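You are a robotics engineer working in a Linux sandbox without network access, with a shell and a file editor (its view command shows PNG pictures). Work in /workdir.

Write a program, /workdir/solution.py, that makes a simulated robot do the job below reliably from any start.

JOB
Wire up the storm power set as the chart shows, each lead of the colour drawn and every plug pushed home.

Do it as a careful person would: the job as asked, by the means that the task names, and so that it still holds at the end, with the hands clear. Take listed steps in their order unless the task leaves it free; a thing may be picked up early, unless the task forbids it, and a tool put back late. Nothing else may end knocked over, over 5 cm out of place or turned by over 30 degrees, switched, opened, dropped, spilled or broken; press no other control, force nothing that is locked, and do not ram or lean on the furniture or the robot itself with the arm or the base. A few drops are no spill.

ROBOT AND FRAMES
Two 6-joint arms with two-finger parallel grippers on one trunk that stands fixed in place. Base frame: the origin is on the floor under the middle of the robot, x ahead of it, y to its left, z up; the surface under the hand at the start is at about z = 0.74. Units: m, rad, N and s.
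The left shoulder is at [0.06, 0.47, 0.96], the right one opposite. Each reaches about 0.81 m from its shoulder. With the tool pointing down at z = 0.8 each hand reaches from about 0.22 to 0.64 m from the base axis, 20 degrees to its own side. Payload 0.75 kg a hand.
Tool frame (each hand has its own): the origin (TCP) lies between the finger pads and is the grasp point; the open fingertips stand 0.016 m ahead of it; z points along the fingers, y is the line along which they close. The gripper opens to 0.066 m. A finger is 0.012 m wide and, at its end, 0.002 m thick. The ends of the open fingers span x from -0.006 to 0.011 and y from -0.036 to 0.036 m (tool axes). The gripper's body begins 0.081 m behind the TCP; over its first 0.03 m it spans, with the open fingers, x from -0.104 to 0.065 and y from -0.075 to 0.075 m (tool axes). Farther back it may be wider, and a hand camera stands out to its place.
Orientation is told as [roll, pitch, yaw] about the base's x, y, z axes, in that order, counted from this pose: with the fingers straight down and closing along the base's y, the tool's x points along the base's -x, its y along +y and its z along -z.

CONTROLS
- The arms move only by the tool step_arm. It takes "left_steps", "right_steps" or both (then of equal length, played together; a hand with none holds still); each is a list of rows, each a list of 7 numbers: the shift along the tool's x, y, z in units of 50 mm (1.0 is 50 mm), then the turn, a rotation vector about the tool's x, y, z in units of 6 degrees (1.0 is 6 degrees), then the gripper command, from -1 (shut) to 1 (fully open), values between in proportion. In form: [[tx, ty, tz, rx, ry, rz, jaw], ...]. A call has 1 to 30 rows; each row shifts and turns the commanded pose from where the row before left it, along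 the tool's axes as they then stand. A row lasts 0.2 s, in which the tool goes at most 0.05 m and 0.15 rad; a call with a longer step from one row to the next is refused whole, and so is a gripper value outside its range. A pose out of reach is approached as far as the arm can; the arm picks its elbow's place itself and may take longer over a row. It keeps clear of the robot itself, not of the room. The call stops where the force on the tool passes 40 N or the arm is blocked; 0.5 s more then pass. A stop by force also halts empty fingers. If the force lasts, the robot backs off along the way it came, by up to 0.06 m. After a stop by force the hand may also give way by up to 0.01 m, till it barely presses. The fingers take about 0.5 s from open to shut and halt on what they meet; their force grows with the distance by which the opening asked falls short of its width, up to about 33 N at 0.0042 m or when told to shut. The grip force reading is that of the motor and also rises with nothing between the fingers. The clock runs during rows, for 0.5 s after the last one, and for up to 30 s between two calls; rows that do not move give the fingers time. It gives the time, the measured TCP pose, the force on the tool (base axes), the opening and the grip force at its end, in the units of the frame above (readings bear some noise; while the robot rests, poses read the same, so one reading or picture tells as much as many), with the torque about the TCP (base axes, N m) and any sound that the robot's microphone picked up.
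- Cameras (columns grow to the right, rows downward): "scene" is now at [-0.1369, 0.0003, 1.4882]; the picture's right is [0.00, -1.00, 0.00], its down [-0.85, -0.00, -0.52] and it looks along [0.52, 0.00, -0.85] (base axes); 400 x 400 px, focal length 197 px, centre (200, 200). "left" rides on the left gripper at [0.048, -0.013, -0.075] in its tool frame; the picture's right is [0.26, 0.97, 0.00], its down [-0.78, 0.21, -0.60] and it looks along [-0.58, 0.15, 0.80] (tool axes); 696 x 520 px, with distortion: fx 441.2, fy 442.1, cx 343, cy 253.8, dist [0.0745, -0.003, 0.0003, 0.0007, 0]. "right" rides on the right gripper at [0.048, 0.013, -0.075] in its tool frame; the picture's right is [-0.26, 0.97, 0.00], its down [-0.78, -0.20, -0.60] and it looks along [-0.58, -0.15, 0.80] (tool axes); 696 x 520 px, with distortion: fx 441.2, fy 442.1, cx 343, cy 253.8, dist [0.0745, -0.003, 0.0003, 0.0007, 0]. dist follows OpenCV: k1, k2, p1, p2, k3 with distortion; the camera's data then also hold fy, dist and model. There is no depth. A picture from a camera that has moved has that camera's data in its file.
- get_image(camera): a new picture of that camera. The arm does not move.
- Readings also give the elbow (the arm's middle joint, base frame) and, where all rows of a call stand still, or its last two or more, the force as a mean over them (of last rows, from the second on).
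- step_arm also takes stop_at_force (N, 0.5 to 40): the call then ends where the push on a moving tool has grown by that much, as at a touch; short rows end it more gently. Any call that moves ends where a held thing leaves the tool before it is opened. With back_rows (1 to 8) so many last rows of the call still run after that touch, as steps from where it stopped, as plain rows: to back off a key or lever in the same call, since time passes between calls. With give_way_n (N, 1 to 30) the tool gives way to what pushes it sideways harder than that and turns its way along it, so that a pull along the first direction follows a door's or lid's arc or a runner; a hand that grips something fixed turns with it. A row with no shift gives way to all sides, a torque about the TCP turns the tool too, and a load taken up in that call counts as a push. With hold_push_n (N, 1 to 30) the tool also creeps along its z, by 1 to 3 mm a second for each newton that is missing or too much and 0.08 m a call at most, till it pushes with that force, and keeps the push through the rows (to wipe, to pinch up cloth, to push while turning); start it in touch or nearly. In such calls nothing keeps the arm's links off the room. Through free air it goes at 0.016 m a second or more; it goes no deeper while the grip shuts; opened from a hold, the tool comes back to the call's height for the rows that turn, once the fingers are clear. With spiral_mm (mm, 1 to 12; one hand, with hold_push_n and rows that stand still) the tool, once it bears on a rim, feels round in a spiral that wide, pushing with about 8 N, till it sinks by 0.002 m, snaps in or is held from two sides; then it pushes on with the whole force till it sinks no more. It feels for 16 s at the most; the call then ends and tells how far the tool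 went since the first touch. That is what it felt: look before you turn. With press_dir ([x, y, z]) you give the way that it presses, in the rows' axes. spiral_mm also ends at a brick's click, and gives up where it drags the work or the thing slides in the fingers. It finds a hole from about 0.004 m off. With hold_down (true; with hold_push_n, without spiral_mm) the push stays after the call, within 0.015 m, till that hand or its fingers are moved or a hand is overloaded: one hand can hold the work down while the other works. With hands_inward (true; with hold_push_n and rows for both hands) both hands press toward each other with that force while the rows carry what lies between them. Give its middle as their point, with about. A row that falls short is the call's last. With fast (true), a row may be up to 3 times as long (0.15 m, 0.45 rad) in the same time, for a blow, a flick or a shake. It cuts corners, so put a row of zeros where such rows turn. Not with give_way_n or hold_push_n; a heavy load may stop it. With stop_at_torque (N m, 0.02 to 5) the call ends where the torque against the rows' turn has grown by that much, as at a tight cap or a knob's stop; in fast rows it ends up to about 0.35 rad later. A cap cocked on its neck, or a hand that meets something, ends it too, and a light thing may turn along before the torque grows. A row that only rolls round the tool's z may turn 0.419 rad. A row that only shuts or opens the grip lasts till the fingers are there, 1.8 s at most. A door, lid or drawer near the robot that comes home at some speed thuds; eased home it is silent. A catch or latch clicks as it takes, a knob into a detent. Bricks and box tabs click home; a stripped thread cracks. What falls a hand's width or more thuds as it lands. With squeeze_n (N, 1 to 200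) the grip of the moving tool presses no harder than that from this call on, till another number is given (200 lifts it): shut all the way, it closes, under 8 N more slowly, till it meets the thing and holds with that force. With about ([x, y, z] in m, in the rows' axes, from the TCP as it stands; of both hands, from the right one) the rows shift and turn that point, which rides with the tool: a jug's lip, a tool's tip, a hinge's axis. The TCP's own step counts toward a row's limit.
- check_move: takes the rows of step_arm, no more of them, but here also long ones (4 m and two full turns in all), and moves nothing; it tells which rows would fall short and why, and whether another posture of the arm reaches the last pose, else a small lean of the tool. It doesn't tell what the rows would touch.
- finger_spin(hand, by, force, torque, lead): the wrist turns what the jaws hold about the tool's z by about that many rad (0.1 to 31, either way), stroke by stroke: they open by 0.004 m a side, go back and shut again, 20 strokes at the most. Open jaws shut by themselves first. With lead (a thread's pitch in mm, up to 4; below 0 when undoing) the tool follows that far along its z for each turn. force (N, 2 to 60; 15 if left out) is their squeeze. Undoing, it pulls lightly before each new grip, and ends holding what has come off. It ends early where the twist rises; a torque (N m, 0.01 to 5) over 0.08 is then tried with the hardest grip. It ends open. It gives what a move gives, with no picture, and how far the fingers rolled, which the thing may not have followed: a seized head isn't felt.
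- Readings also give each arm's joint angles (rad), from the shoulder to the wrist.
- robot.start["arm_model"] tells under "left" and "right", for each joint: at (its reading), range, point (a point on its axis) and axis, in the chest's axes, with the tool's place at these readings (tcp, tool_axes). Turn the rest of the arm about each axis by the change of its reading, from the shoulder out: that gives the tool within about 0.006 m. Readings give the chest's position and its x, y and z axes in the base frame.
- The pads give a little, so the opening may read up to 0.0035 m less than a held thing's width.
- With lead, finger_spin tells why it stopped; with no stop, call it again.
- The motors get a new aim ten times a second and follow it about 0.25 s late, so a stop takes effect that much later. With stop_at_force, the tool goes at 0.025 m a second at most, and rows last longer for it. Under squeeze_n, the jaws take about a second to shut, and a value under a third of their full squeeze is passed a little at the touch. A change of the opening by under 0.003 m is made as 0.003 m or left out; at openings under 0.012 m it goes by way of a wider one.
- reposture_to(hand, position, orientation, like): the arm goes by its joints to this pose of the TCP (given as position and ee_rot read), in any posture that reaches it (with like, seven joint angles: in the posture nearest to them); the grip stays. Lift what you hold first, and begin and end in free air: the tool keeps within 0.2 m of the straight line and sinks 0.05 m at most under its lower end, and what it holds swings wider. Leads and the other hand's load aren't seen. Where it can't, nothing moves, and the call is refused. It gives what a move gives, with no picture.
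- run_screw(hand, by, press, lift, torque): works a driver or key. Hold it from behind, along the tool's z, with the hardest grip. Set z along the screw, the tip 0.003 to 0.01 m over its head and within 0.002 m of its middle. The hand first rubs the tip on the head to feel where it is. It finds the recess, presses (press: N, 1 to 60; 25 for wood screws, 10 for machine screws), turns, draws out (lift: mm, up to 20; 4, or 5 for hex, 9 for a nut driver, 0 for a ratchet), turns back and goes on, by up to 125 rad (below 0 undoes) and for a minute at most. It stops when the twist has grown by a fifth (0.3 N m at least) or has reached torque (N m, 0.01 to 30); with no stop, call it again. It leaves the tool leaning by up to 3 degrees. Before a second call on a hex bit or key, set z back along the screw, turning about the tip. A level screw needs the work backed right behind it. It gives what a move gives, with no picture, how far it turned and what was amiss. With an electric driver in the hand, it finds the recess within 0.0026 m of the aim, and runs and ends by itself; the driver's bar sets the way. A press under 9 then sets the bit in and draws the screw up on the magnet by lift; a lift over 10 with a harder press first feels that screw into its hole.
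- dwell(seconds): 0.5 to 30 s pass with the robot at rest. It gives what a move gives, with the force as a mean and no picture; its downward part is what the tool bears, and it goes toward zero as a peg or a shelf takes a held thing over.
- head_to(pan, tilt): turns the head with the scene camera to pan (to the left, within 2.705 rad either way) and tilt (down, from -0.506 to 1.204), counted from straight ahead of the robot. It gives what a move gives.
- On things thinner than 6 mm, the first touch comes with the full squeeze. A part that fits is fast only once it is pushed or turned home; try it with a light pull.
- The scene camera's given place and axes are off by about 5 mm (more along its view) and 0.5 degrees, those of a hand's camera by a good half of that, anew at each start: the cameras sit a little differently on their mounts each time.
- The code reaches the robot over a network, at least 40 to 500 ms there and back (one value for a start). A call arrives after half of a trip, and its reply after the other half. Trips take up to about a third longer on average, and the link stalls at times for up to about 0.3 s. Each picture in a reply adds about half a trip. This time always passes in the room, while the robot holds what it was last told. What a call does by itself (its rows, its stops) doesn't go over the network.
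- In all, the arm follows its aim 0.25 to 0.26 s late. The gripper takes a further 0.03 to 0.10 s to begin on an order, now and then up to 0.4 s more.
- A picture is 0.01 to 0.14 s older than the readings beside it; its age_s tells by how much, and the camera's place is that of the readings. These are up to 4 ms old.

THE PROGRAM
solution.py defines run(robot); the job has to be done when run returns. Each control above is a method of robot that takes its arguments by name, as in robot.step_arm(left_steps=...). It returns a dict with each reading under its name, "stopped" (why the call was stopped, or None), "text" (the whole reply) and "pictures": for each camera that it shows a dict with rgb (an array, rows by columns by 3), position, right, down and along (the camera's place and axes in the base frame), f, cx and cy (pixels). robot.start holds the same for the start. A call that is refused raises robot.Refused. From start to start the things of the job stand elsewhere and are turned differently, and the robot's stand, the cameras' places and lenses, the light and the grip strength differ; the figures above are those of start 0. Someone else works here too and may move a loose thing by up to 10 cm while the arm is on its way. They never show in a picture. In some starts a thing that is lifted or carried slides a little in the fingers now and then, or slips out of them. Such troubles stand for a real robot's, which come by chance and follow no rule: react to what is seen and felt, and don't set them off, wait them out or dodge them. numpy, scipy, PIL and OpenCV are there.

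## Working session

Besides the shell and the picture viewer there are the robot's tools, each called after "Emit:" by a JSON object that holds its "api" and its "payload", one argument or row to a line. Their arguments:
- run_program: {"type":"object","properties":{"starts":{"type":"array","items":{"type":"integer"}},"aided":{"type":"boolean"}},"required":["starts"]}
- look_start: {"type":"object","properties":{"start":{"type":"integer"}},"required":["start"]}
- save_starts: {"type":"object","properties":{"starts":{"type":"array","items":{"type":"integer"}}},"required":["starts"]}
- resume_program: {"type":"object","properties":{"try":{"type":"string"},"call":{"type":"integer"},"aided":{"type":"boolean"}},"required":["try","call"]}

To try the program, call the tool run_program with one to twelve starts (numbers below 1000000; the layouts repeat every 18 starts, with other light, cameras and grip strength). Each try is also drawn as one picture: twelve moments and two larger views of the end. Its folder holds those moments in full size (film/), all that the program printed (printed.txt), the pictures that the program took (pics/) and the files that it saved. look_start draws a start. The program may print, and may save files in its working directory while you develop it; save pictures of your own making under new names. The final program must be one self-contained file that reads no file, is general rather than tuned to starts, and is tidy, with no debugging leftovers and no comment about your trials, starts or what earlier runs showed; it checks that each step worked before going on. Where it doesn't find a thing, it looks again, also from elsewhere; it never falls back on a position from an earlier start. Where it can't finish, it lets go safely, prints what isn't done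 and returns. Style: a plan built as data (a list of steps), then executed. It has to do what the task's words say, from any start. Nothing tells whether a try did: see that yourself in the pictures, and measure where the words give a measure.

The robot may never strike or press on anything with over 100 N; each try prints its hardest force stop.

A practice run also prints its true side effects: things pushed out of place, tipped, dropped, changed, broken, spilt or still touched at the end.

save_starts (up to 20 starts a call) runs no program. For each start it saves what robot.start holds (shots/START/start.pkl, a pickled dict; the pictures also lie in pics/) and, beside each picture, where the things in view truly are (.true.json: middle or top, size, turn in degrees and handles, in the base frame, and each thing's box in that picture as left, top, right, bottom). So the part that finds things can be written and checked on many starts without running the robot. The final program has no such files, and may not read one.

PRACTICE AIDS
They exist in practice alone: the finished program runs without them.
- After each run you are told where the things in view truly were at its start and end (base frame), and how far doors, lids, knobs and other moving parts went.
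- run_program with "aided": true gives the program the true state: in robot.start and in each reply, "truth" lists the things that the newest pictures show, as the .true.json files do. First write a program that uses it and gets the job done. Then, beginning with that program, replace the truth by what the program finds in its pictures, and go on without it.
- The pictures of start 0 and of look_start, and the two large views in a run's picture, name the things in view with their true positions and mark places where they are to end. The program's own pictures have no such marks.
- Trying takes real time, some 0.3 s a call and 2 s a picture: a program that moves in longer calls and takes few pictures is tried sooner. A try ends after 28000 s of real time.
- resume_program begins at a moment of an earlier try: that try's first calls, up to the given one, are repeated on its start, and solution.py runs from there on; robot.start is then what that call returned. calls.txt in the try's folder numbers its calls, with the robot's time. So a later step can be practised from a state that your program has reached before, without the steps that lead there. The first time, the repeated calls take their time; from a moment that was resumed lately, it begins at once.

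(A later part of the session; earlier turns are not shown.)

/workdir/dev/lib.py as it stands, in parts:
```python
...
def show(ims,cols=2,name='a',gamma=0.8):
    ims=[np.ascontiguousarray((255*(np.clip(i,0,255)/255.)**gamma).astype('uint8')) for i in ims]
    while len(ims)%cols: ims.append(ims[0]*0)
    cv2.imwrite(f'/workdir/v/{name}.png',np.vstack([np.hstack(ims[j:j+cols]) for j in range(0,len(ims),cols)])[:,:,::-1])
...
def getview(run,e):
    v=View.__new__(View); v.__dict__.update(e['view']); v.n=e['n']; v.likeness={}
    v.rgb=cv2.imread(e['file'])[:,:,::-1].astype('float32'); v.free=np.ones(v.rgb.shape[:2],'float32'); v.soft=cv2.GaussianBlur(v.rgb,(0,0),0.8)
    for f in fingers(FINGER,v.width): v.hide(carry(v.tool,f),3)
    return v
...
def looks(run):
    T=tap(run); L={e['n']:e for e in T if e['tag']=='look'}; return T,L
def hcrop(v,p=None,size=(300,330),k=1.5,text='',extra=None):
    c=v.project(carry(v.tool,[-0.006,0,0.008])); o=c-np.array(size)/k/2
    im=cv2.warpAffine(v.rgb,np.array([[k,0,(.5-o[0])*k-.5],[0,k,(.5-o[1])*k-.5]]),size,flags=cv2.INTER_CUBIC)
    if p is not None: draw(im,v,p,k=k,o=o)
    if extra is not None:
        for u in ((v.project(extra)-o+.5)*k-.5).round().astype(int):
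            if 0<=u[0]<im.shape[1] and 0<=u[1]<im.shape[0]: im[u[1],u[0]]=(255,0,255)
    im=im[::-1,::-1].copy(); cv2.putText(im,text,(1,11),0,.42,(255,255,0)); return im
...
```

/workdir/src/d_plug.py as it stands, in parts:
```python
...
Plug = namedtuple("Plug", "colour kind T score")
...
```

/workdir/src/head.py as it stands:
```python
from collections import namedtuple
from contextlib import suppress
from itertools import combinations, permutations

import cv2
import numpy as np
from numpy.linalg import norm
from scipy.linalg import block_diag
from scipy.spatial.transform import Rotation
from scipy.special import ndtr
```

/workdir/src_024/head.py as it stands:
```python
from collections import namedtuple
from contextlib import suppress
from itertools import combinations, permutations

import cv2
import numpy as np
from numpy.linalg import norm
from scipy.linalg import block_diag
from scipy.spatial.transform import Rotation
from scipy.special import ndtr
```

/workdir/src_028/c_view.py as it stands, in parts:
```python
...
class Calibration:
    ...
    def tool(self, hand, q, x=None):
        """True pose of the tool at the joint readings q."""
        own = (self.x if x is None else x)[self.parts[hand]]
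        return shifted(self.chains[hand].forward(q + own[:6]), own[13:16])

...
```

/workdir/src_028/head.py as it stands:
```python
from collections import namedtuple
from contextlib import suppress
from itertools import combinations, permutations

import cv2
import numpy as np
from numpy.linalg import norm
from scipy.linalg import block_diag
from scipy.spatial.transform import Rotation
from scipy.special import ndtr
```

```bash
cd /workdir; cat dev/v4.py; cat dev/lib.py; cat dev/sm.py; cat dev/v3.py
```

```text
# v4.py run:n,n -> crop of the last close look before call n
from lib import *
ims=[]
for a in sys.argv[1:]:
    run,ns=a.split(':'); run=run.replace('s','_start'); T,L=looks(run)
    for n in map(int,ns.split(',')):
        e=[e for e in T if e['tag']=='found' and 'wanted' in e and e['n']<=n][-1]; v=getview(run,L[e['n']]); w=Plug(*e['wanted'])
        p=min([Plug(*p) for p in e['plugs']] or [w],key=lambda p:norm(middle(p)-middle(w)))
        ims.append(crop(v,p,int(os.environ.get('S',250)),0.055,'%s %d (%d) %.2f'%(run[9:],e['n'],n,p.score)))
show(ims,int(os.environ.get('C',6)))
import pickle,time,glob,json,sys,os
os.environ['OPENBLAS_NUM_THREADS']='1'
for _f in ['/workdir/src/head.py']+sorted(glob.glob('/workdir/src/[a-y]_*.py')): exec(compile(open(_f).read(),_f,'exec'))
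np.set_printoptions(precision=2,suppress=True,linewidth=170)
def start_of(n): return pickle.load(open(f'/workdir/shots/{n}/start.pkl','rb'))
def show(ims,cols=2,name='a',gamma=0.8):
    ims=[np.ascontiguousarray((255*(np.clip(i,0,255)/255.)**gamma).astype('uint8')) for i in ims]
    while len(ims)%cols: ims.append(ims[0]*0)
    cv2.imwrite(f'/workdir/v/{name}.png',np.vstack([np.hstack(ims[j:j+cols]) for j in range(0,len(ims),cols)])[:,:,::-1])
def tap(run):
    out=[]
    with open(f'/workdir/runs/{run}/tap.pkl','rb') as f:
        while True:
            try: out.append(pickle.load(f))
            except Exception: break
    files=sorted([f for f in glob.glob(f'/workdir/runs/{run}/pics/*.png') if not os.path.basename(f).startswith('000')],key=lambda f:int(os.path.basename(f).split('_')[0]))
    F=dict(zip([e['n'] for e in out if e['tag']=='call' and e['m']=='get_image'],files))
    for e in out: e['file']=F.get(e['n'])
    return out
def getview(run,e):
    v=View.__new__(View); v.__dict__.update(e['view']); v.n=e['n']; v.likeness={}
    v.rgb=cv2.imread(e['file'])[:,:,::-1].astype('float32'); v.free=np.ones(v.rgb.shape[:2],'float32'); v.soft=cv2.GaussianBlur(v.rgb,(0,0),0.8)
    for f in fingers(FINGER,v.width): v.hide(carry(v.tool,f),3)
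    return v
def cell(cal):
    c=Cell.__new__(Cell); c.cal=cal; c.greys={}; c.plugged=set(); return c
def getcal(T,upto=None):
    e=[e for e in T if e['tag']=='look']; cal=Calibration({h:Chain(T[0]['reply'],h) for h in('left','right')},e[0]['row'])
    cal.x=[e for e in T if e['tag'] in('look','sockets') and (upto is None or e['n']<=upto)][-1]['x']; return cal
def replace(v,cal): v.tool=cal.tool(v.hand,v.q); v.T=cal.camera(v.hand,v.q,v.mount); return v
def draw(im,v,p,col=(0,255,255),k=1,o=(0,0)):
    P,n,_=outline(v,p.T,PARTS[p[:2]])
    for u in ((v.project(carry(p.T,P))-o+.5)*k-.5).round().astype(int):
        if 0<=u[0]<im.shape[1] and 0<=u[1]<im.shape[0]: im[u[1],u[0]]=col
def crop(v,p,size=160,span=0.035,text=''):
    u=v.project(middle(p)); r=span*441/norm(middle(p)-v.T[:3,3]); k=size/(2*r); o=u-r
    im=cv2.warpAffine(v.rgb,np.array([[k,0,(.5-o[0])*k-.5],[0,k,(.5-o[1])*k-.5]]),(size,size),flags=cv2.INTER_CUBIC); draw(im,v,p,k=k,o=o)
    im=im[::-1,::-1].copy(); cv2.putText(im,text,(1,11),0,.38,(255,255,0)); return im
def looks(run):
    T=tap(run); L={e['n']:e for e in T if e['tag']=='look'}; return T,L
def hcrop(v,p=None,size=(300,330),k=1.5,text='',extra=None):
    c=v.project(carry(v.tool,[-0.006,0,0.008])); o=c-np.array(size)/k/2
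    im=cv2.warpAffine(v.rgb,np.array([[k,0,(.5-o[0])*k-.5],[0,k,(.5-o[1])*k-.5]]),size,flags=cv2.INTER_CUBIC)
    if p is not None: draw(im,v,p,k=k,o=o)
    if extra is not None:
        for u in ((v.project(extra)-o+.5)*k-.5).round().astype(int):
            if 0<=u[0]<im.shape[1] and 0<=u[1]<im.shape[0]: im[u[1],u[0]]=(255,0,255)
    im=im[::-1,::-1].copy(); cv2.putText(im,text,(1,11),0,.42,(255,255,0)); return im
def plot(rows,W=1500,H=150,name='a'):
    out=[]
    for series in rows:
        im=np.full((H,W,3),255,'uint8'); lo=min(np.nanmin(s) for s in series); hi=max(np.nanmax(s) for s in series)+1e-9
        Y=lambda y:int(H-6-(y-lo)/(hi-lo)*(H-12)); st=10**np.floor(np.log10(hi-lo)); st=st if (hi-lo)/st>3 else st/2
        for g in np.arange(np.ceil(lo/st)*st,hi,st): cv2.line(im,(30,Y(g)),(W,Y(g)),(215,215,215)); cv2.putText(im,'%g'%round(g,6),(0,Y(g)+4),0,.35,(0,0,0))
        for s,c in zip(series,[(200,0,0),(0,0,200),(0,150,0),(0,0,0),(200,0,200),(0,160,160)]):
            P=np.array([[35+i*(W-40)/max(len(s)-1,1),Y(y)] for i,y in enumerate(s)]).astype('int32'); cv2.polylines(im,[P],False,c)
            for p in P: cv2.circle(im,tuple(map(int,p)),1,c,-1)
        im[-1]=0; out.append(im)
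    cv2.imwrite(f'/workdir/v/{name}.png',np.vstack(out))
# compact story of each start
import sys,glob,re
AB={"isn't where":'gone','close on':'nogrip','slipped':'slip',"doesn't go":'NOGO','stopped':'STOP','no grasp':'NOGRASP','keep its':'restless','reach':'REACH','clear way':'NOWAY','no place':'NOPLACE','in sight':'UNSEEN'}
for f in sorted(glob.glob(f'/workdir/runs/{sys.argv[1]}_start*/log.txt')):
    st=f.split('start')[1].split('/')[0]; o=[]; pend=''
    if len(sys.argv)>2 and st not in sys.argv[2:]: continue
    for l in open(f):
        if not l.startswith('['): continue
        n=l[1:l.index(']')]; l=l[l.index(']')+2:].strip(); w=None
        if l.startswith('##### connect'): pend='\n  %s@%d'%(l.split("'")[3],float(l.split()[-1]))
        elif l.startswith('##### review'): pend='\n  REVIEW@%d'%float(l.split()[-1])
        elif l.startswith('search'): w='s'
        elif l.startswith('lay down'): w='lay'
        elif l.startswith('in '): w='[%s]'%l[3:]
        elif l.startswith('MISSED'): w='miss'+n
        elif l.startswith('HEARD'): w=l[6:].upper()+n
        elif l.startswith('EMPTY'): w=l
        elif l.startswith('===== again'): w='again(%s)'%l[12:].split(' 0')[0]+n
        elif l.startswith('TROUBLE') or l.startswith('FAILED') and 'Traceback' not in l: w=next((v for k,v in AB.items() if k in l),l)+n
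        elif l.startswith('END'): w='\n  '+l
        if w: o.append(pend+' '+w); pend=''
    print('==',st,re.sub(r'( s)+ ',lambda m:' s%d '%(len(m.group(0))//2),''.join(o)))
# v3.py run:n,n -> crops round the held plug at the look just before call n
from lib import *
ims=[]
for a in sys.argv[1:]:
    run,ns=a.split(':'); run=run.replace('s','_start'); T,L=looks(run)
    for n in map(int,ns.split(',')):
        n=max(m for m in L if m<=n); v=getview(run,L[n]); h=[e for e in T if e['n']==n and e['tag']=='held']
        p=Plug(*h[0]['held']) if h else None
        ims.append(hcrop(v,p._replace(T=v.tool@p.T) if p else None,size=(250,300),k=float(os.environ.get('K',1.0)),text='%s %d %s'%(run[9:],n,'%.2f'%p.score if p else '')))
show(ims,int(os.environ.get('C',6)))
```

```bash
cd /workdir; rm -f v/a.png; python3 dev/v4.py 029s108:187,029s108:556,029s109:107,029s109:234,029s112:374,029s112:552,029s116:298,029s116:211,029s116:506,029s116:520,029s116:551,029s117:101,029s118:293,029s118:549,029s119:99,029s114:106; ls -la v/a.png
```

```text
Traceback (most recent call last):
  File "/workdir/dev/v4.py", line 5, in <module>
    run,ns=a.split(':'); run=run.replace('s','_start'); T,L=looks(run)
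    ^^^^^^
ValueError: too many values to unpack (expected 2)
ls: cannot access 'v/a.png': No such file or directory
```

```bash
cd /workdir; rm -f v/a.png; S=330 C=4 python3 dev/v4.py 029s108:187,556 029s109:107,234 029s112:374,552 029s116:298,211,506,520,551 029s117:101 029s118:293,549 029s119:99 029s114:106; ls -la v/a.png
```

```text
-rw-r--r-- 1 agent agent 1979523 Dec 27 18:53 v/a.png
```

View /workdir/v/a.png

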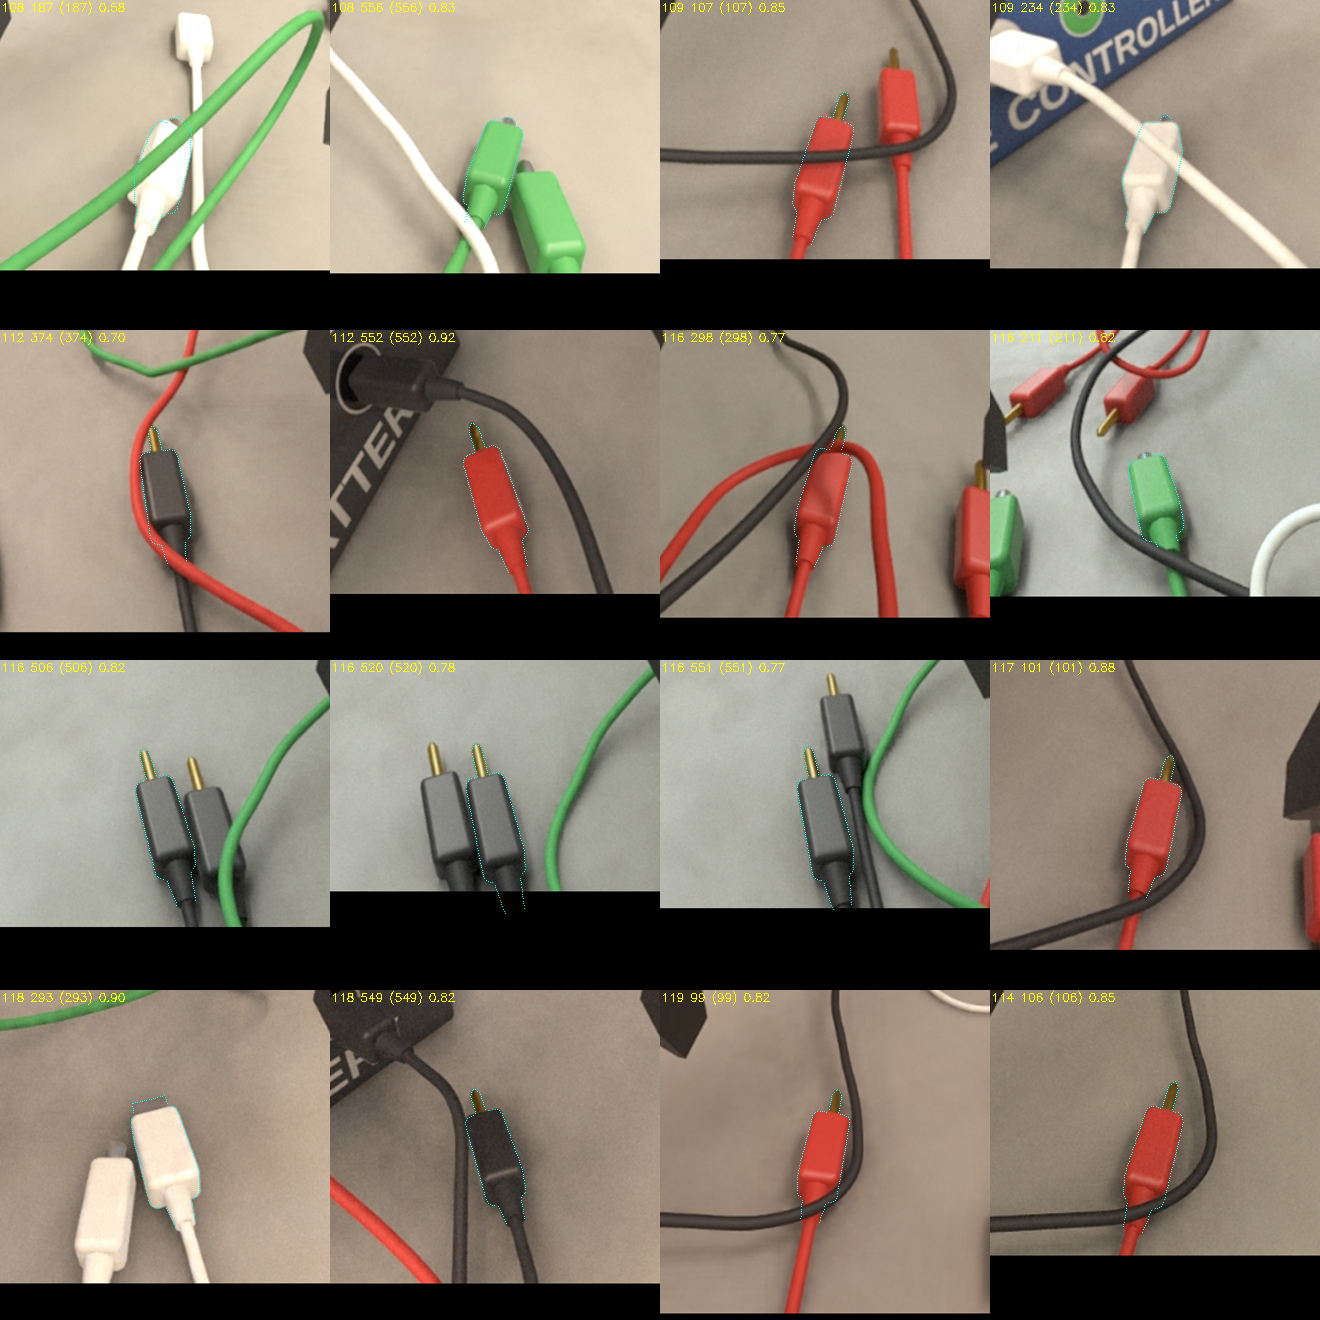

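```bash
cd /workdir; python3 dev/sm.py 029 108 109 116 117 112 114 119
```

```text
== 108 
  SUN-@137 [solar -] gone74 s1 [SUN-]
  SUN+@268 [solar +] [SUN+]
  LAMP@364 lay miss216 miss234 miss252 miss270 miss288 miss305 miss322 miss340 NOGO341 lay gone352 miss380 miss390 miss399 miss408 miss425 miss434 miss443 [lamp] s3 [LAMP]
  BAT+@899 [battery +] [BAT+]
  FAN@1013 gone549 gone551 s1 nogrip564 lay
  REVIEW@1106 
  END ['FAN', 'BAT-', 'fan', 'battery -'] 1106.3
== 109 
  SUN-@142 [solar -] gone72 s1 [SUN-]
  SUN+@268 nogrip115 [solar +] [SUN+]
  LAMP@393 miss196 miss205 miss214 [LAMP] POP243 miss260 miss276 [lamp]
  BAT+@601 [battery +] lay [BAT+]
  BAT-@725 [battery -] [BAT-]
  FAN@823 [fan] gone454 s1 [FAN]
  REVIEW@941 EMPTY LAMP again(lamp)499 POP517 miss527 miss537 miss557 miss567 [lamp]
  LAMP@1092 s
  REVIEW@1108 
  END ['LAMP'] 1108.7
== 112 
  SUN-@122 [solar -] gone75 s1 [SUN-]
  SUN+@243 [solar +] [SUN+]
  LAMP@324 [LAMP] lay miss230 miss240 [lamp]
  BAT+@481 [battery +] [BAT+]
  FAN@571 [fan] [FAN]
  BAT-@664 miss405 miss423 miss441 REACH444 lay POP446 gone454 [battery -] s1 miss514 [BAT-]
  REVIEW@896 EMPTY battery +
  BAT+@922 s1 miss583 miss603 miss623 miss640 REACH643 lay [battery +]
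  REVIEW@1103 
  END [] 1103.3
== 114 
  SUN-@129 [solar -] [SUN-]
  SUN+@238 STOP113 [solar +] [SUN+]
  LAMP@363 [LAMP] miss235 slip237 s1 [lamp]
  BAT+@530 [battery +] gone302 s1 [BAT+]
  BAT-@639 [battery -] [BAT-]
  FAN@737 [fan] [FAN]
  REVIEW@858 
  END [] 863.1
== 116 
  SUN-@119 [solar -] [SUN-]
  LAMP@237 [LAMP] [lamp]
  BAT+@341 [battery +] [BAT+]
  FAN@430 nogrip219 [fan] gone251 s3 miss280 [FAN]
  SUN+@588 miss325 miss343 miss360 miss369 miss386 miss403 miss412 miss428 NOGO429 lay POP431 gone439 [solar +] s1 [SUN+]
  BAT-@898 nogrip514 gone518 nogrip528 s1 lay nogrip559 [battery -]
  REVIEW@1101 
  END ['BAT-'] 1101.2
== 117 
  SUN-@135 [solar -] [SUN-]
  SUN+@234 miss124 STOP130 lay [solar +] [SUN+]
  LAMP@370 miss228 miss245 miss262 miss279 miss288 miss296 miss304 miss312 NOGO313 lay lay miss367 [lamp] gone386 s2 lay nogrip420 s1 nogrip434 s1 nogrip448 s6 nogrip474 s6 [LAMP]
  BAT+@919 [battery +] [BAT+]
  BAT-@1014 [battery -] [BAT-]
  REVIEW@1101 
  END ['FAN', 'fan'] 1101.5
== 119 
  SUN-@123 [solar -] [SUN-]
  SUN+@227 nogrip107 [solar +] [SUN+]
  LAMP@336 [LAMP] [lamp]
  BAT+@420 [battery +] miss288 miss306 miss324 miss336 miss349 miss358 miss367 miss376 NOGO377 lay s1 [BAT+]
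  FAN@687 [fan] [FAN]
  BAT-@777 [battery -] [BAT-]
  REVIEW@891 
  END [] 894.4
```

```bash
cd /workdir; python3 dev/t39.py 029 x | cut -c1-190 | head -90; cat dev/t39.py
```

```text
108 203 lamp l 0.57 0.00 1 0.70 - [1.3 0.2] 2:2 2:4 2:9 10:14 17:16 23:16 28:16 32:16 36:16 40:16 45:17 50:18 MISS
108 221 lamp l 0.57 0.00 2 0.67 0.51 [ 0.7 -0.9] 2:2 2:4 2:9 10:13 17:18 23:21 28:21 32:21 36:21 40:21 45:22 50:22 MISS
108 239 lamp l 0.57 0.00 3 0.66 0.62 [ 1.  -0.3] 2:1 2:4 2:9 10:13 17:17 23:18 28:18 32:18 36:18 40:18 45:18 50:19 MISS
108 257 lamp l 0.57 0.00 4 0.72 0.50 [ 0.4 -0.4] 2:1 2:4 2:9 10:13 17:19 23:22 28:22 32:22 36:22 40:23 45:23 50:23 MISS
108 275 lamp l 0.57 0.00 5 0.68 0.69 [ 1.2 -0.6] 2:1 2:3 2:8 10:13 17:17 23:19 28:19 32:19 36:19 40:19 45:20 50:21 MISS
108 293 lamp l 0.57 0.00 6 0.69 0.67 [-0.3 -0.6] 2:2 2:6 10:14 17:19 23:20 28:20 32:20 36:20 40:20 45:20 50:21 MISS
108 310 lamp l 0.57 0.00 7 0.69 - [-0.6 -0.5] 2:2 2:6 10:13 17:19 23:22 28:25 32:26 36:26 40:26 45:26 50:27 MISS
108 327 lamp l 0.57 0.00 8 0.70 - [ 0.5 -0.3] 2:1 2:4 2:9 10:15 17:20 23:23 28:26 32:26 36:26 40:26 45:27 50:27 MISS
108 375 lamp l 0.57 0.00 1 0.76 0.99 [0.3 0.7] 2:0 2:1 5:2 5:2 8:3 MISS
108 385 lamp l 0.57 0.00 2 0.79 0.99 [ 0.2 -0.4] 2:-1 2:-0 5:1 5:2 8:2 MISS
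108 395 lamp l 0.57 0.00 3 0.68 0.91 [-0.9  0. ] 2:-1 2:-1 5:-1 8:-1 MISS
108 404 lamp l 0.57 0.00 4 0.67 0.97 [-0.2 -0.1] 2:-1 2:-1 5:-1 8:-0 MISS
108 413 lamp l 0.57 0.00 5 0.75 - [ 0.3 -1.4] 2:0 2:3 2:4 5:4 8:4 11:5 10:5 17:5 23:5 28:6 32:6 MISS
108 430 lamp l 0.57 0.00 6 0.80 0.99 [ 1.4 -1.4] 2:-2 2:-2 5:-1 8:0 MISS
108 439 lamp l 0.57 0.00 7 0.77 0.97 [ 0.3 -0.6] 2:-1 2:-1 5:0 8:1 MISS
== 108  o o o o MMMMMMMM MMMMMMMo o o o
109 191 LAMP l 0.35 0.00 1 0.88 0.96 [-0.2 -0.2] 2:0 2:2 2:1 5:2 8:2 MISS
109 201 LAMP l 0.35 0.00 2 0.86 0.95 [-0.8 -0.2] 2:0 2:0 5:1 8:2 MISS
109 210 LAMP l 0.35 0.00 3 0.89 0.95 [0.5 0.6] 2:1 2:2 5:2 8:3 MISS
109 250 lamp l 0.57 0.00 1 0.72 0.84 [-0.1 -0.7] 2:3 2:7 10:8 17:9 23:9 28:10 32:10 36:11 40:11 MISS
109 265 lamp l 0.57 0.00 2 0.66 0.84 [-0.1 -0.2] 2:2 2:4 2:6 10:7 17:8 23:8 28:8 32:9 36:10 40:10 MISS
109 523 FAN r 0.35 0.00 2 0.72 0.29 [1.1 0.5] 2:-0 2:-0 5:0 8:0 MISS
109 532 FAN r 0.35 0.00 3 0.65 0.20 [ 0.5 -1.2] 2:-1 2:-0 5:1 5:2 8:3 MISS
109 542 FAN r 0.35 0.00 4 0.76 0.23 [ 0.1 -0.1] 2:0 2:1 5:2 5:3 8:3 11:6 10:6 17:8 23:9 28:10 32:11 36:12 40:14 45:14 MISS
109 562 FAN r 0.35 0.00 5 0.68 0.70 [-0.5 -0.3] 2:-0 2:0 5:0 8:2 8:3 MISS
== 109  o o o o MMMo MMo o o o o o oMMMMo
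110 171 LAMP l 0.35 0.00 1 0.90 0.97 [-0.7 -0.1] 2:0 2:1 2:2 5:2 8:3 MISS
== 110  o o o o Mo o o o o o o o
111 333 fan r 0.64 0.00 1 0.77 0.94 [0.2 0. ] 2:-5 5:-2 5:-1 8:-1 MISS
111 403 battery - r 0.27 0.00 1 0.71 0.98 [-0.2 -1. ] 2:-1 2:-1 5:-1 8:-1 MISS
== 111  o o o o o o o o Mo o Mo o
112 226 lamp l 0.57 0.00 1 0.75 0.95 [ 0.4 -0.2] 2:-1 2:-1 5:-1 8:-1 MISS
112 235 lamp l 0.57 0.00 2 0.84 0.99 [0.4 0.3] 2:-2 2:-1 5:-0 5:0 8:0 MISS
112 390 battery - r 0.35 0.00 1 0.66 0.99 [ 1.2 -0.1] 2:0 2:3 2:3 5:6 5:9 10:13 17:13 23:14 28:14 32:14 36:15 40:17 45:18 50:21 MISS
112 410 battery - r 0.35 0.00 2 0.61 - [-3.9  0.2] 2:2 2:4 2:9 10:9 17:10 23:10 28:12 32:13 36:16 40:19 45:27 50:35 MISS
112 428 battery - r 0.35 0.00 3 0.39 - [-1.9  1. ] 2:1 2:3 2:9 10:19 17:23 23:27 28:29 32:31 36:34 40:35 45:35 50:35 MISS
112 506 BAT- r 0.35 0.00 1 0.60 - [-0.2  0.7] 2:1 2:3 2:3 5:3 8:4 11:4 14:4 17:5 MISS
112 568 battery + r 0.35 0.00 1 0.71 0.98 [-0.5  0.2] 2:0 2:2 2:4 2:6 2:9 10:12 17:13 23:14 28:15 32:15 36:16 40:16 45:18 50:19 MISS
112 588 battery + r 0.35 0.00 2 0.72 0.98 [0.1 0.9] 2:1 2:2 5:4 5:6 5:9 10:12 17:13 23:15 28:15 32:16 36:16 40:17 45:18 50:18 MISS
112 608 battery + r 0.35 0.00 3 0.70 0.97 [-0.3  0.4] 2:-1 2:-0 5:2 5:4 5:8 10:11 17:13 23:14 28:14 32:14 36:15 40:16 45:17 50:17 MISS
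112 628 battery + r 0.35 0.00 4 0.67 0.97 [-1.1 -0.3] 2:0 2:2 2:3 2:5 2:8 10:11 17:13 23:13 28:13 32:14 36:14 MISS
== 112  o o o o o MMo o o o o MMM o Mo MMMM o
== 113  o o o o o o o o o o o o
114 223 lamp r 0.35 0.60 1 0.69 0.14 [-0.6 -0.9] 2:3 2:11 10:25 17:34 23:34 28:34 32:34 36:34 40:34 45:34 50:34 MISS
== 114  o o o o o M o o o o o o o
115 176 LAMP l 0.43 0.00 1 0.71 0.97 [1.3 0.7] 2:4 10:5 17:6 23:6 28:6 MISS
115 222 lamp l 0.64 0.00 1 0.79 0.98 [0.8 0.4] 2:-0 2:0 5:1 8:2 MISS
== 115  o o o o Mo Mo o o o o o o
116 276 FAN r 0.35 0.00 1 0.83 0.85 [0.2 0.5] 2:1 2:2 5:2 8:3 MISS
116 314 solar + l 0.35 0.00 1 0.45 0.95 [-0.1  0.4] 2:0 2:3 2:6 2:10 10:12 17:13 23:14 28:14 32:15 36:15 MISS
116 330 solar + l 0.35 0.00 2 0.39 0.63 [ 1.9 -1.3] 2:-0 2:1 2:2 2:3 5:4 5:8 5:10 10:11 17:13 23:14 28:14 32:14 MISS
116 348 solar + l 0.35 0.00 3 0.40 0.80 [ 0.6 -0.8] 2:1 2:3 2:3 5:7 5:9 10:11 17:11 23:12 28:14 32:14 36:14 MISS
116 365 solar + l 0.35 0.00 4 0.40 0.68 [-0.3  0.3] 2:-0 2:0 5:1 8:1 MISS
116 374 solar + l 0.35 0.00 5 0.39 0.80 [-0.4 -0.4] 2:2 2:3 2:5 2:8 10:11 17:13 23:13 28:14 32:14 36:14 40:14 MISS
116 391 solar + l 0.35 0.00 6 0.33 0.66 [0.4 0.8] 2:-0 2:1 2:2 2:4 2:7 2:10 10:11 17:13 23:14 28:14 32:14 MISS
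116 408 solar + l 0.35 0.00 7 0.34 0.61 [ 0.2 -0.3] 2:-0 2:-0 5:-0 8:-0 MISS
116 417 solar + l 0.35 0.00 8 0.32 0.62 [ 0.7 -0.5] 2:-0 2:2 2:3 2:6 2:9 10:11 17:13 23:14 28:14 32:15 MISS
== 116  o o o o o o o Mo MMMMMMMM o o o
117 118 solar + l 0.35 0.00 1 0.73 0.98 [-24.2  -1.4] 2:-6 2:-5 5:-3 5:-2 8:-0 8:0 MISS
117 129 solar + l 0.35 0.00 2 0.77 0.96 [-22.    1.1]  TROUBLE
117 216 LAMP l 0.64 0.00 1 0.60 0.98 [1.2 0.1] 2:3 2:10 10:12 17:13 23:13 28:13 32:14 36:14 40:14 45:15 50:15 MISS
117 233 LAMP l 0.64 0.00 2 0.61 0.45 [-1.1  0.4] 2:1 2:5 10:7 17:8 23:8 28:9 32:9 36:10 40:10 45:10 50:10 MISS
117 250 LAMP l 0.64 0.00 3 0.64 0.52 [ 0.  -0.8] 2:1 2:4 10:5 17:5 23:6 28:7 32:9 36:9 40:9 45:10 50:10 MISS
117 267 LAMP l 0.64 0.00 4 0.63 -0.03 [-1.9  6.2] 2:2 2:5 10:16 17:17 23:17 28:17 32:18 36:18 40:18 45:18 50:18 MISS
117 284 LAMP l 0.64 0.00 5 0.63 0.37 [ 1.  -5.1] 2:-1 2:-1 5:-1 8:-1 MISS
117 293 LAMP l 0.64 0.00 6 0.64 0.20 [-0.6 -4.8] 2:-6 5:-6 8:-6 MISS
117 301 LAMP l 0.64 0.00 7 0.65 0.51 [-0.6 -1.9] 2:-5 5:-5 8:-5 MISS
117 309 LAMP l 0.64 0.00 8 0.64 - [-0.3 -1. ] 2:-7 5:-7 8:-7 MISS
117 362 lamp l 0.57 0.00 1 0.72 0.97 [0.2 0.2] 2:-1 2:-0 5:0 8:2 8:2 MISS
== 117  o o MT o o MMMMMMMM Mo o o o o o
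118 115 solar + l 0.35 0.00 1 0.65 0.96 [-0.9  0.3] 2:1 2:3 2:5 2:6 5:10 10:12 17:12 23:13 28:14 32:15 36:15 40:17 45:20 50:23 MISS
118 419 battery - r 0.27 0.00 1 0.70 0.95 [0.  0.2] 2:2 2:4 2:6 2:10 10:13 17:13 23:15 28:15 32:16 36:17 40:18 45:18 50:19 MISS
118 438 battery - r 0.27 0.00 2 0.65 0.98 [0.  0.2] 2:1 2:3 2:6 2:8 2:9 10:11 17:11 23:12 28:13 32:14 36:15 40:17 45:26 50:30 MISS
118 458 battery - r 0.27 0.00 3 0.35 0.97 [0.8 0.3] 2:2 2:6 2:12 10:19 17:19 23:20 28:21 32:31 36:31 40:31 45:32 50:32 MISS
118 476 battery - r 0.27 0.00 4 0.28 0.96 [ 0.9 -1.1] 2:-0 2:3 2:6 2:12 10:21 17:24 23:30 28:32 32:33 36:33 40:33 45:33 50:33 MISS
118 496 battery - r 0.27 0.00 5 0.47 0.95 [-0.7  2.5] 2:3 2:9 10:21 17:24 23:29 28:31 32:33 36:34 40:35 45:38 50:41 MISS
== 118  o o Mo o o o o o o o MMMMM o o
119 275 BAT+ r 0.35 0.00 1 0.41 0.94 [0.7 0.1] 2:2 2:7 2:13 10:26 17:26 23:26 28:26 32:26 36:26 40:27 45:26 50:27 MISS
119 293 BAT+ r 0.35 0.00 2 0.44 0.95 [ 0.1 -1.3] 2:2 2:6 2:12 10:26 17:26 23:26 28:26 32:26 36:26 40:26 45:26 50:26 MISS
119 311 BAT+ r 0.35 0.00 3 0.44 0.95 [ 0.4 -0. ] 2:2 2:6 2:12 10:26 17:26 23:26 28:26 32:26 36:26 40:26 45:26 50:26 MISS
119 329 BAT+ r 0.35 0.00 4 0.51 0.94 [-1.4 -0.2] 2:4 2:10 10:17 17:17 23:17 28:17 MISS
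119 341 BAT+ r 0.35 0.00 5 0.71 0.92 [ 0.7 -0.6] 2:3 2:6 2:7 5:7 8:7 11:7 14:7 17:7 MISS
119 354 BAT+ r 0.35 0.00 6 0.91 0.90 [ 0.1 -0.2] 2:0 2:0 5:0 8:0 MISS
119 363 BAT+ r 0.35 0.00 7 0.92 0.84 [0.6 0.5] 2:2 2:2 5:2 8:2 MISS
119 372 BAT+ r 0.35 0.00 8 0.92 0.82 [0.5 0.2] 2:2 2:2 5:2 8:2 MISS
== 119  o o o o o o o MMMMMMMM o o o o o
# insertion table
import re,sys,glob,numpy as np
np.set_printoptions(precision=1,suppress=True,linewidth=200)
def vec(s): return [np.array([float(x) for x in m.split()]) for m in re.findall(r'\[([-\d\. e+]+)\]',s)]
for f in sorted(glob.glob(f'/workdir/runs/{sys.argv[1]}_start*/log.txt')):
    st=f.split('start')[1].split('/')[0]; k=0; cur=None; out=[]
    for l in open(f):
        if not l.startswith('['): continue
        n=int(l[1:l.index(']')]); l=l[l.index(']')+1:]
        if l.startswith('   for'): name=l.split('for ')[1].split(' cost')[0]; roll=l.split('roll ')[1].strip(); k=0
        if l.startswith(' near'): hand=l.split()[1][0]; tilt=vec(l)[0][0]
        if l.startswith('   held'): hs=l.split()[1]; ss='-'
        if l.startswith('   socket'): ss=l.split()[1]
        if l.startswith('   enter'): k+=1; cur=[st,n,name,hand,tilt,roll,k,hs,ss,vec(l)[0][1:],[]]
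        if cur and l.startswith('   push'): cur[-1].append((l.split()[1],vec(l)[0][0]))
        if cur and (l.startswith('   in ') or 'MISSED' in l or 'TROUBLE' in l):
            res='ok' if l.startswith('   in ') else 'MISS' if 'MISS' in l else 'TROUBLE'
            if len(sys.argv)>2 and (res!='ok' or sys.argv[2]=='all'): print(*cur[:-1],' '.join('%s:%.0f'%p for p in cur[-1]),res)
            out.append(res[0] if k>1 else ' '+res[0]); cur=None
    print('==',st,''.join(out))
```

```bash
cd /workdir; cat > dev/v5.py <<'EOF'
# v5.py RUN colour [max] -> montage of held looks of a colour (first 2 of each hold)
from lib import *
run,col=sys.argv[1:3]; ims=[]
for d in sorted(glob.glob(f'/workdir/runs/{run}_start*')):
    r=os.path.basename(d); T,L=looks(r); last=-99; k=0
    for e in T:
        if e['tag']=='held' and e['held'][0]==col:
            k=k+1 if e['n']-last<12 else 0; last=e['n']
            if k in map(int,os.environ.get('K','0,2').split(',')):
                v=getview(r,L[e['n']]); p=Plug(*e['held'])
                ims.append(hcrop(v,p._replace(T=v.tool@p.T),size=(170,220),k=0.8,text='%s %d %.2f'%(r[9:],e['n'],p.score)))
print(len(ims)); show(ims[:int(sys.argv[3]) if len(sys.argv)>3 else 60],10)
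EOF
rm -f v/a.png; python3 dev/v5.py 029 white 70
```

```text
80
```

View /workdir/v/a.png

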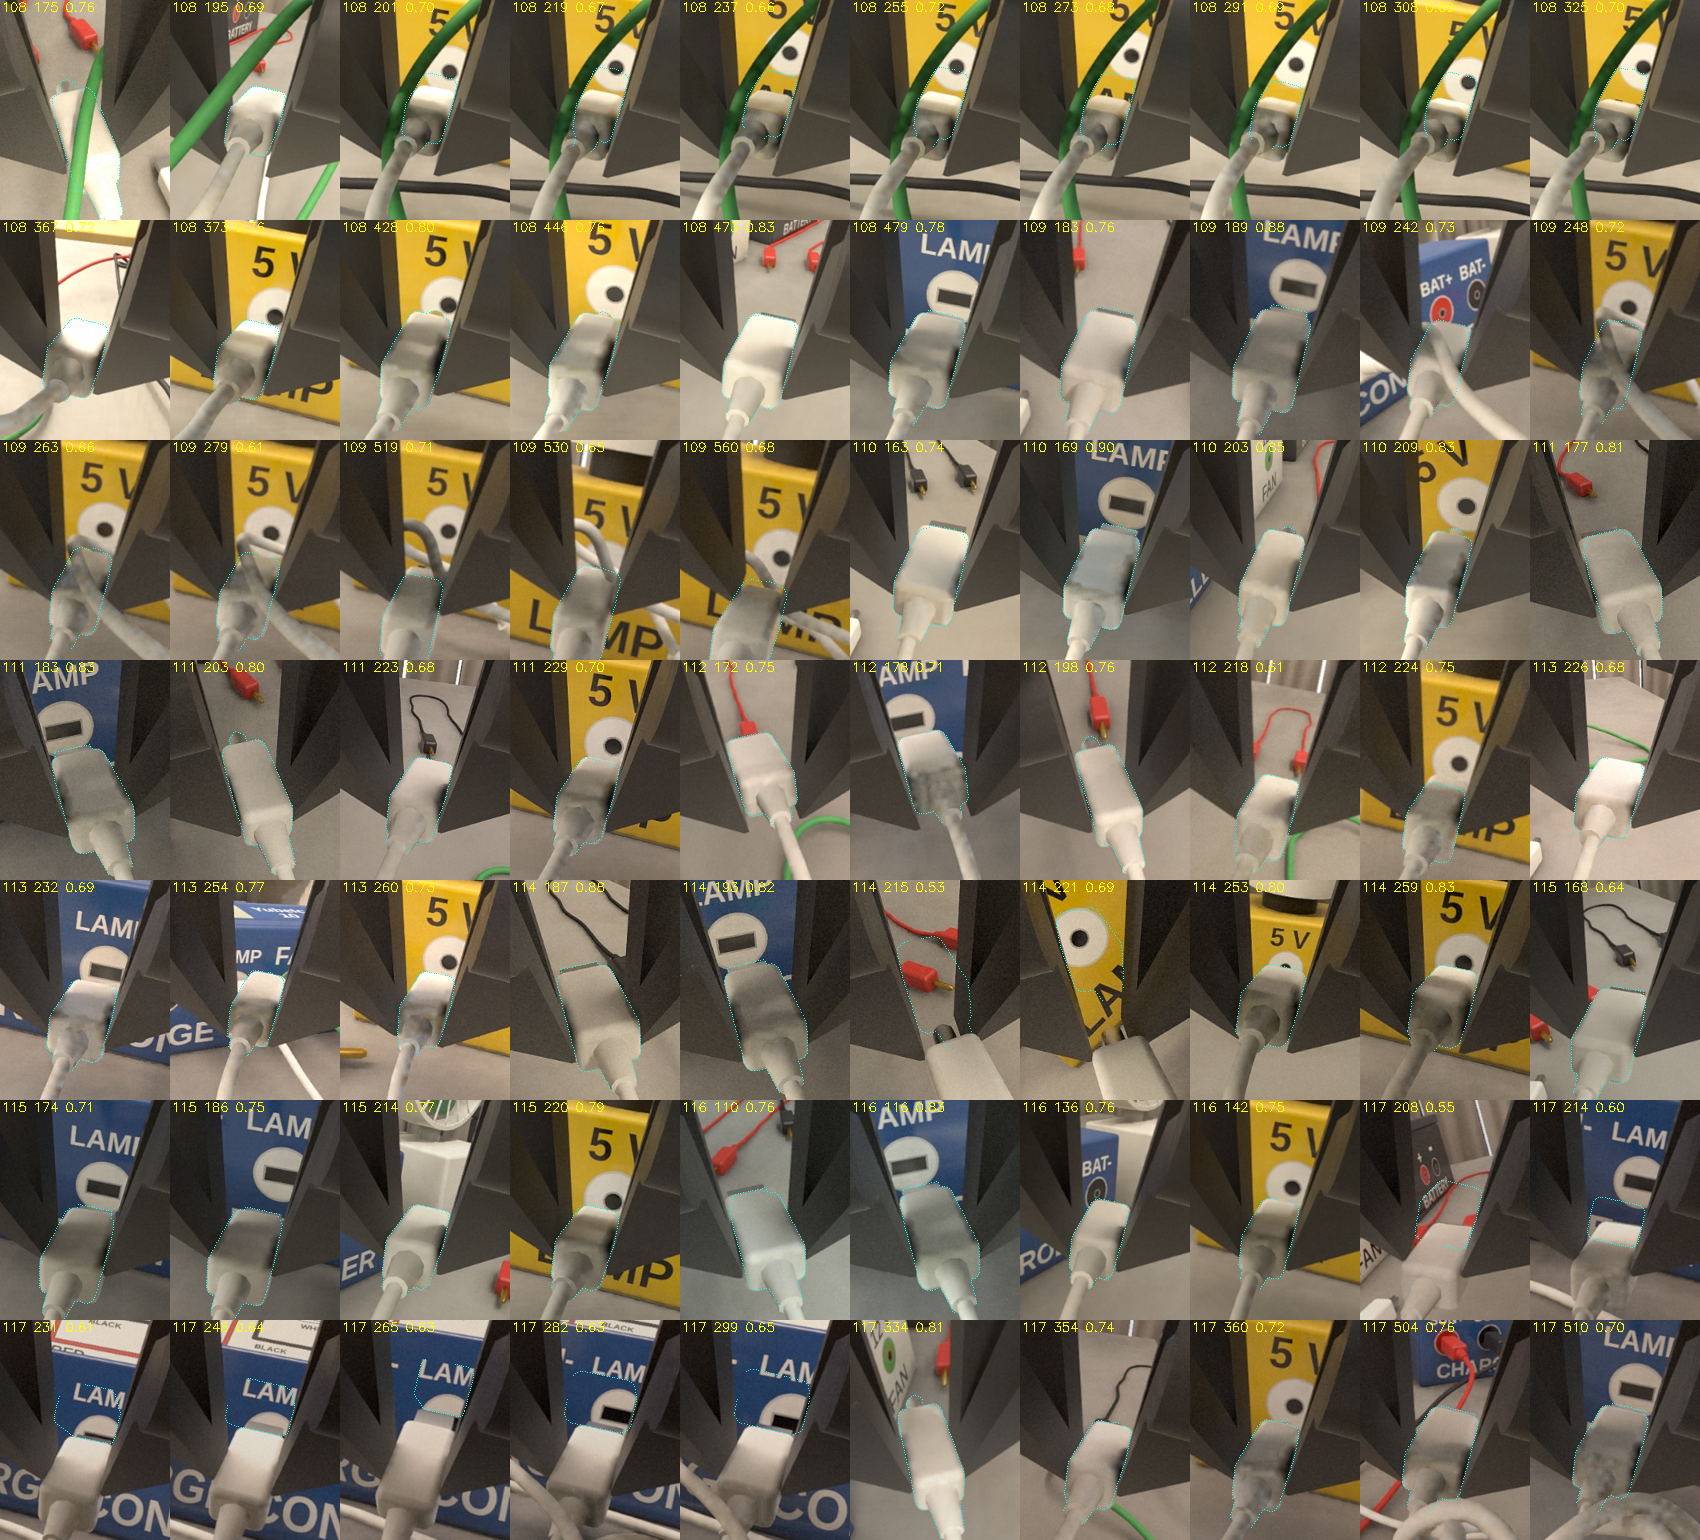

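```bash
cd /workdir; (python3 dev/t39.py 028 all; python3 dev/t39.py 029 all) | grep -iE " (lamp|fan) " | grep -v "^108 [23][0-9][0-9] lamp.*50:\|^117 [23].. LAMP l 0.64\|^109 5" | sed 's/ 10:.* ok/ .. ok/' | sort -k3,3 -k5,5 -s | cut -c1-130
```

```text
109 476 FAN r 0.35 0.00 1 0.80 0.92 [ 0.5 -0.5] 2:2 2:3 5:4 5:6 .. ok
110 388 FAN l 0.35 -0.15 1 0.77 0.81 [-0.2  0.4] 2:1 2:2 2:3 5:3 8:5 .. ok
111 374 FAN r 0.35 0.00 1 0.87 0.90 [ 0.8 -0.5] 2:0 2:1 5:1 8:3 8:3 11:5 .. ok
112 362 FAN r 0.35 0.00 1 0.84 0.82 [ 0.  -0.1] 2:2 2:3 2:3 5:6 .. ok
113 204 FAN r 0.35 0.00 1 0.82 0.94 [-1.1 -0.1] 2:1 2:2 2:3 5:4 8:6 .. ok
114 442 FAN r 0.35 0.00 1 0.81 0.89 [-0.2 -0.4] 2:1 2:3 2:3 5:6 .. ok
115 348 FAN r 0.35 0.15 1 0.81 0.92 [-0.4  0.6] 2:1 2:2 2:3 5:4 8:6 .. ok
116 276 FAN r 0.35 0.00 1 0.83 0.85 [0.2 0.5] 2:1 2:2 5:2 8:3 MISS
116 285 FAN r 0.35 0.00 2 0.78 0.86 [-0.4 -0.4] 2:1 2:2 5:3 8:5 .. ok
118 278 FAN r 0.35 0.00 1 0.83 0.94 [-0.4  0.2] 2:1 2:2 2:3 5:3 8:5 .. ok
119 461 FAN r 0.35 0.15 1 0.79 0.93 [ 0.1 -1.4] 2:1 2:2 5:2 8:3 11:6 .. ok
109 191 LAMP l 0.35 0.00 1 0.88 0.96 [-0.2 -0.2] 2:0 2:2 2:1 5:2 8:2 MISS
109 201 LAMP l 0.35 0.00 2 0.86 0.95 [-0.8 -0.2] 2:0 2:0 5:1 8:2 MISS
109 210 LAMP l 0.35 0.00 3 0.89 0.95 [0.5 0.6] 2:1 2:2 5:2 8:3 MISS
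109 219 LAMP l 0.35 0.00 4 0.91 0.96 [ 0.3 -0.8] 2:3 2:4 .. ok
110 171 LAMP l 0.35 0.00 1 0.90 0.97 [-0.7 -0.1] 2:0 2:1 2:2 5:2 8:3 MISS
110 181 LAMP l 0.35 0.00 2 0.88 0.97 [-0.1 -0. ] 2:2 2:3 2:3 5:4 .. ok
111 185 LAMP r 0.35 0.00 1 0.83 0.97 [0.8 0.5] 2:3 2:4 .. ok
112 180 LAMP r 0.35 0.00 1 0.71 0.99 [-0.6  0.5] 2:3 2:4 .. ok
114 195 LAMP r 0.35 0.00 1 0.82 0.97 [ 0.  -0.5] 2:2 2:3 2:4 .. ok
116 118 LAMP r 0.35 0.00 1 0.83 0.97 [-0.4  0.3] 2:3 2:5 .. ok
118 388 LAMP r 0.35 0.00 1 0.83 0.97 [-0.5 -0.2] 2:2 2:3 2:4 .. ok
108 481 LAMP l 0.43 0.00 1 0.78 0.98 [ 0.2 -0.6] 2:3 2:4 .. ok
115 176 LAMP l 0.43 0.00 1 0.71 0.97 [1.3 0.7] 2:4 10:5 17:6 23:6 28:6 MISS
115 188 LAMP l 0.43 0.00 2 0.75 0.96 [ 0.3 -3.2] 2:3 2:5 .. ok
117 512 LAMP l 0.43 0.00 1 0.70 0.98 [-0.9 -0.2] 2:3 2:4 .. ok
113 234 LAMP l 0.57 0.00 1 0.69 0.98 [0.  0.9] 2:2 2:3 2:4 .. ok
119 189 LAMP l 0.64 0.00 1 0.72 0.99 [ 1.3 -0.5] 2:2 2:3 5:4 8:5 .. ok
109 443 fan r 0.64 0.00 1 0.73 0.99 [-1.3  0.4] 2:2 2:3 2:5 .. ok
110 356 fan r 0.64 0.00 1 0.79 0.99 [ 0.5 -0.7] 2:2 2:4 2:6 .. ok
111 333 fan r 0.64 0.00 1 0.77 0.94 [0.2 0. ] 2:-5 5:-2 5:-1 8:-1 MISS
111 342 fan r 0.64 0.00 2 0.79 0.98 [-0.   1.3] 2:1 2:2 5:3 5:5 .. ok
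112 333 fan r 0.64 0.00 1 0.78 0.99 [-0.1 -0. ] 2:2 2:5 .. ok
113 171 fan r 0.64 0.00 1 0.74 0.99 [-0.4  0.3] 2:1 2:4 2:6 .. ok
114 414 fan r 0.64 0.00 1 0.73 0.98 [0.8 0.4] 2:0 2:3 2:6 .. ok
115 318 fan r 0.64 0.00 1 0.74 0.99 [-2.3  0.2] 2:2 2:4 2:7 .. ok
116 239 fan r 0.64 0.00 1 0.74 0.99 [ 0.2 -0.9] 2:2 2:3 2:7 .. ok
118 248 fan r 0.64 0.00 1 0.74 0.99 [0.  1.2] 2:2 2:4 2:7 .. ok
119 430 fan r 0.64 0.00 1 0.74 0.98 [-0.1  0.6] 2:2 2:4 2:6 .. ok
110 211 lamp l 0.35 0.60 1 0.83 0.97 [0.3 0.3] 2:1 2:3 2:5 .. ok
114 223 lamp r 0.35 0.60 1 0.69 0.14 [-0.6 -0.9] 2:3 2:11 10:25 17:34 23:34 28:34 32:34 36:34 40:34 45:34 50:34 MISS
108 375 lamp l 0.57 0.00 1 0.76 0.99 [0.3 0.7] 2:0 2:1 5:2 5:2 8:3 MISS
108 385 lamp l 0.57 0.00 2 0.79 0.99 [ 0.2 -0.4] 2:-1 2:-0 5:1 5:2 8:2 MISS
108 395 lamp l 0.57 0.00 3 0.68 0.91 [-0.9  0. ] 2:-1 2:-1 5:-1 8:-1 MISS
108 404 lamp l 0.57 0.00 4 0.67 0.97 [-0.2 -0.1] 2:-1 2:-1 5:-1 8:-0 MISS
108 413 lamp l 0.57 0.00 5 0.75 - [ 0.3 -1.4] 2:0 2:3 2:4 5:4 8:4 11:5 10:5 17:5 23:5 28:6 32:6 MISS
108 430 lamp l 0.57 0.00 6 0.80 0.99 [ 1.4 -1.4] 2:-2 2:-2 5:-1 8:0 MISS
108 439 lamp l 0.57 0.00 7 0.77 0.97 [ 0.3 -0.6] 2:-1 2:-1 5:0 8:1 MISS
108 448 lamp l 0.57 0.00 8 0.76 0.97 [0.7 0.5] 2:0 2:1 5:2 5:3 8:3 11:8 ok
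109 250 lamp l 0.57 0.00 1 0.72 0.84 [-0.1 -0.7] 2:3 2:7 10:8 17:9 23:9 28:10 32:10 36:11 40:11 MISS
109 265 lamp l 0.57 0.00 2 0.66 0.84 [-0.1 -0.2] 2:2 2:4 2:6 10:7 17:8 23:8 28:8 32:9 36:10 40:10 MISS
109 281 lamp l 0.57 0.00 3 0.61 0.64 [0.3 0.7] 2:2 2:4 2:5 .. ok
111 231 lamp l 0.57 0.00 1 0.70 0.98 [-0.1  1.3] 2:0 2:1 5:3 5:4 5:5 .. ok
112 226 lamp l 0.57 0.00 1 0.75 0.95 [ 0.4 -0.2] 2:-1 2:-1 5:-1 8:-1 MISS
112 235 lamp l 0.57 0.00 2 0.84 0.99 [0.4 0.3] 2:-2 2:-1 5:-0 5:0 8:0 MISS
112 245 lamp l 0.57 0.00 3 0.69 0.99 [ 0.7 -1.3] 2:2 2:4 2:6 .. ok
113 262 lamp l 0.57 0.00 1 0.73 0.98 [ 0.7 -0.5] 2:1 2:2 2:2 5:4 5:5 .. ok
114 261 lamp l 0.57 0.00 1 0.83 0.98 [ 0.6 -0.9] 2:-0 2:2 2:2 5:3 8:5 .. ok
116 144 lamp l 0.57 0.00 1 0.75 0.99 [ 0.2 -0.8] 2:1 2:3 2:6 .. ok
117 362 lamp l 0.57 0.00 1 0.72 0.97 [0.2 0.2] 2:-1 2:-0 5:0 8:2 8:2 MISS
117 372 lamp l 0.57 0.00 2 0.74 0.98 [ 0.3 -1. ] 2:0 2:2 2:2 5:2 8:4 8:5 .. ok
118 358 lamp l 0.57 0.00 1 0.76 0.98 [-0.4 -0.3] 2:2 2:3 2:4 5:6 .. ok
115 222 lamp l 0.64 0.00 1 0.79 0.98 [0.8 0.4] 2:-0 2:0 5:1 8:2 MISS
115 231 lamp l 0.64 0.00 2 0.79 0.98 [0.1 0.9] 2:0 2:1 5:2 8:3 8:4 8:6 .. ok
119 217 lamp l 0.64 0.00 1 0.76 0.99 [-1.1  0.1] 2:1 2:2 2:3 5:5 .. ok
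```

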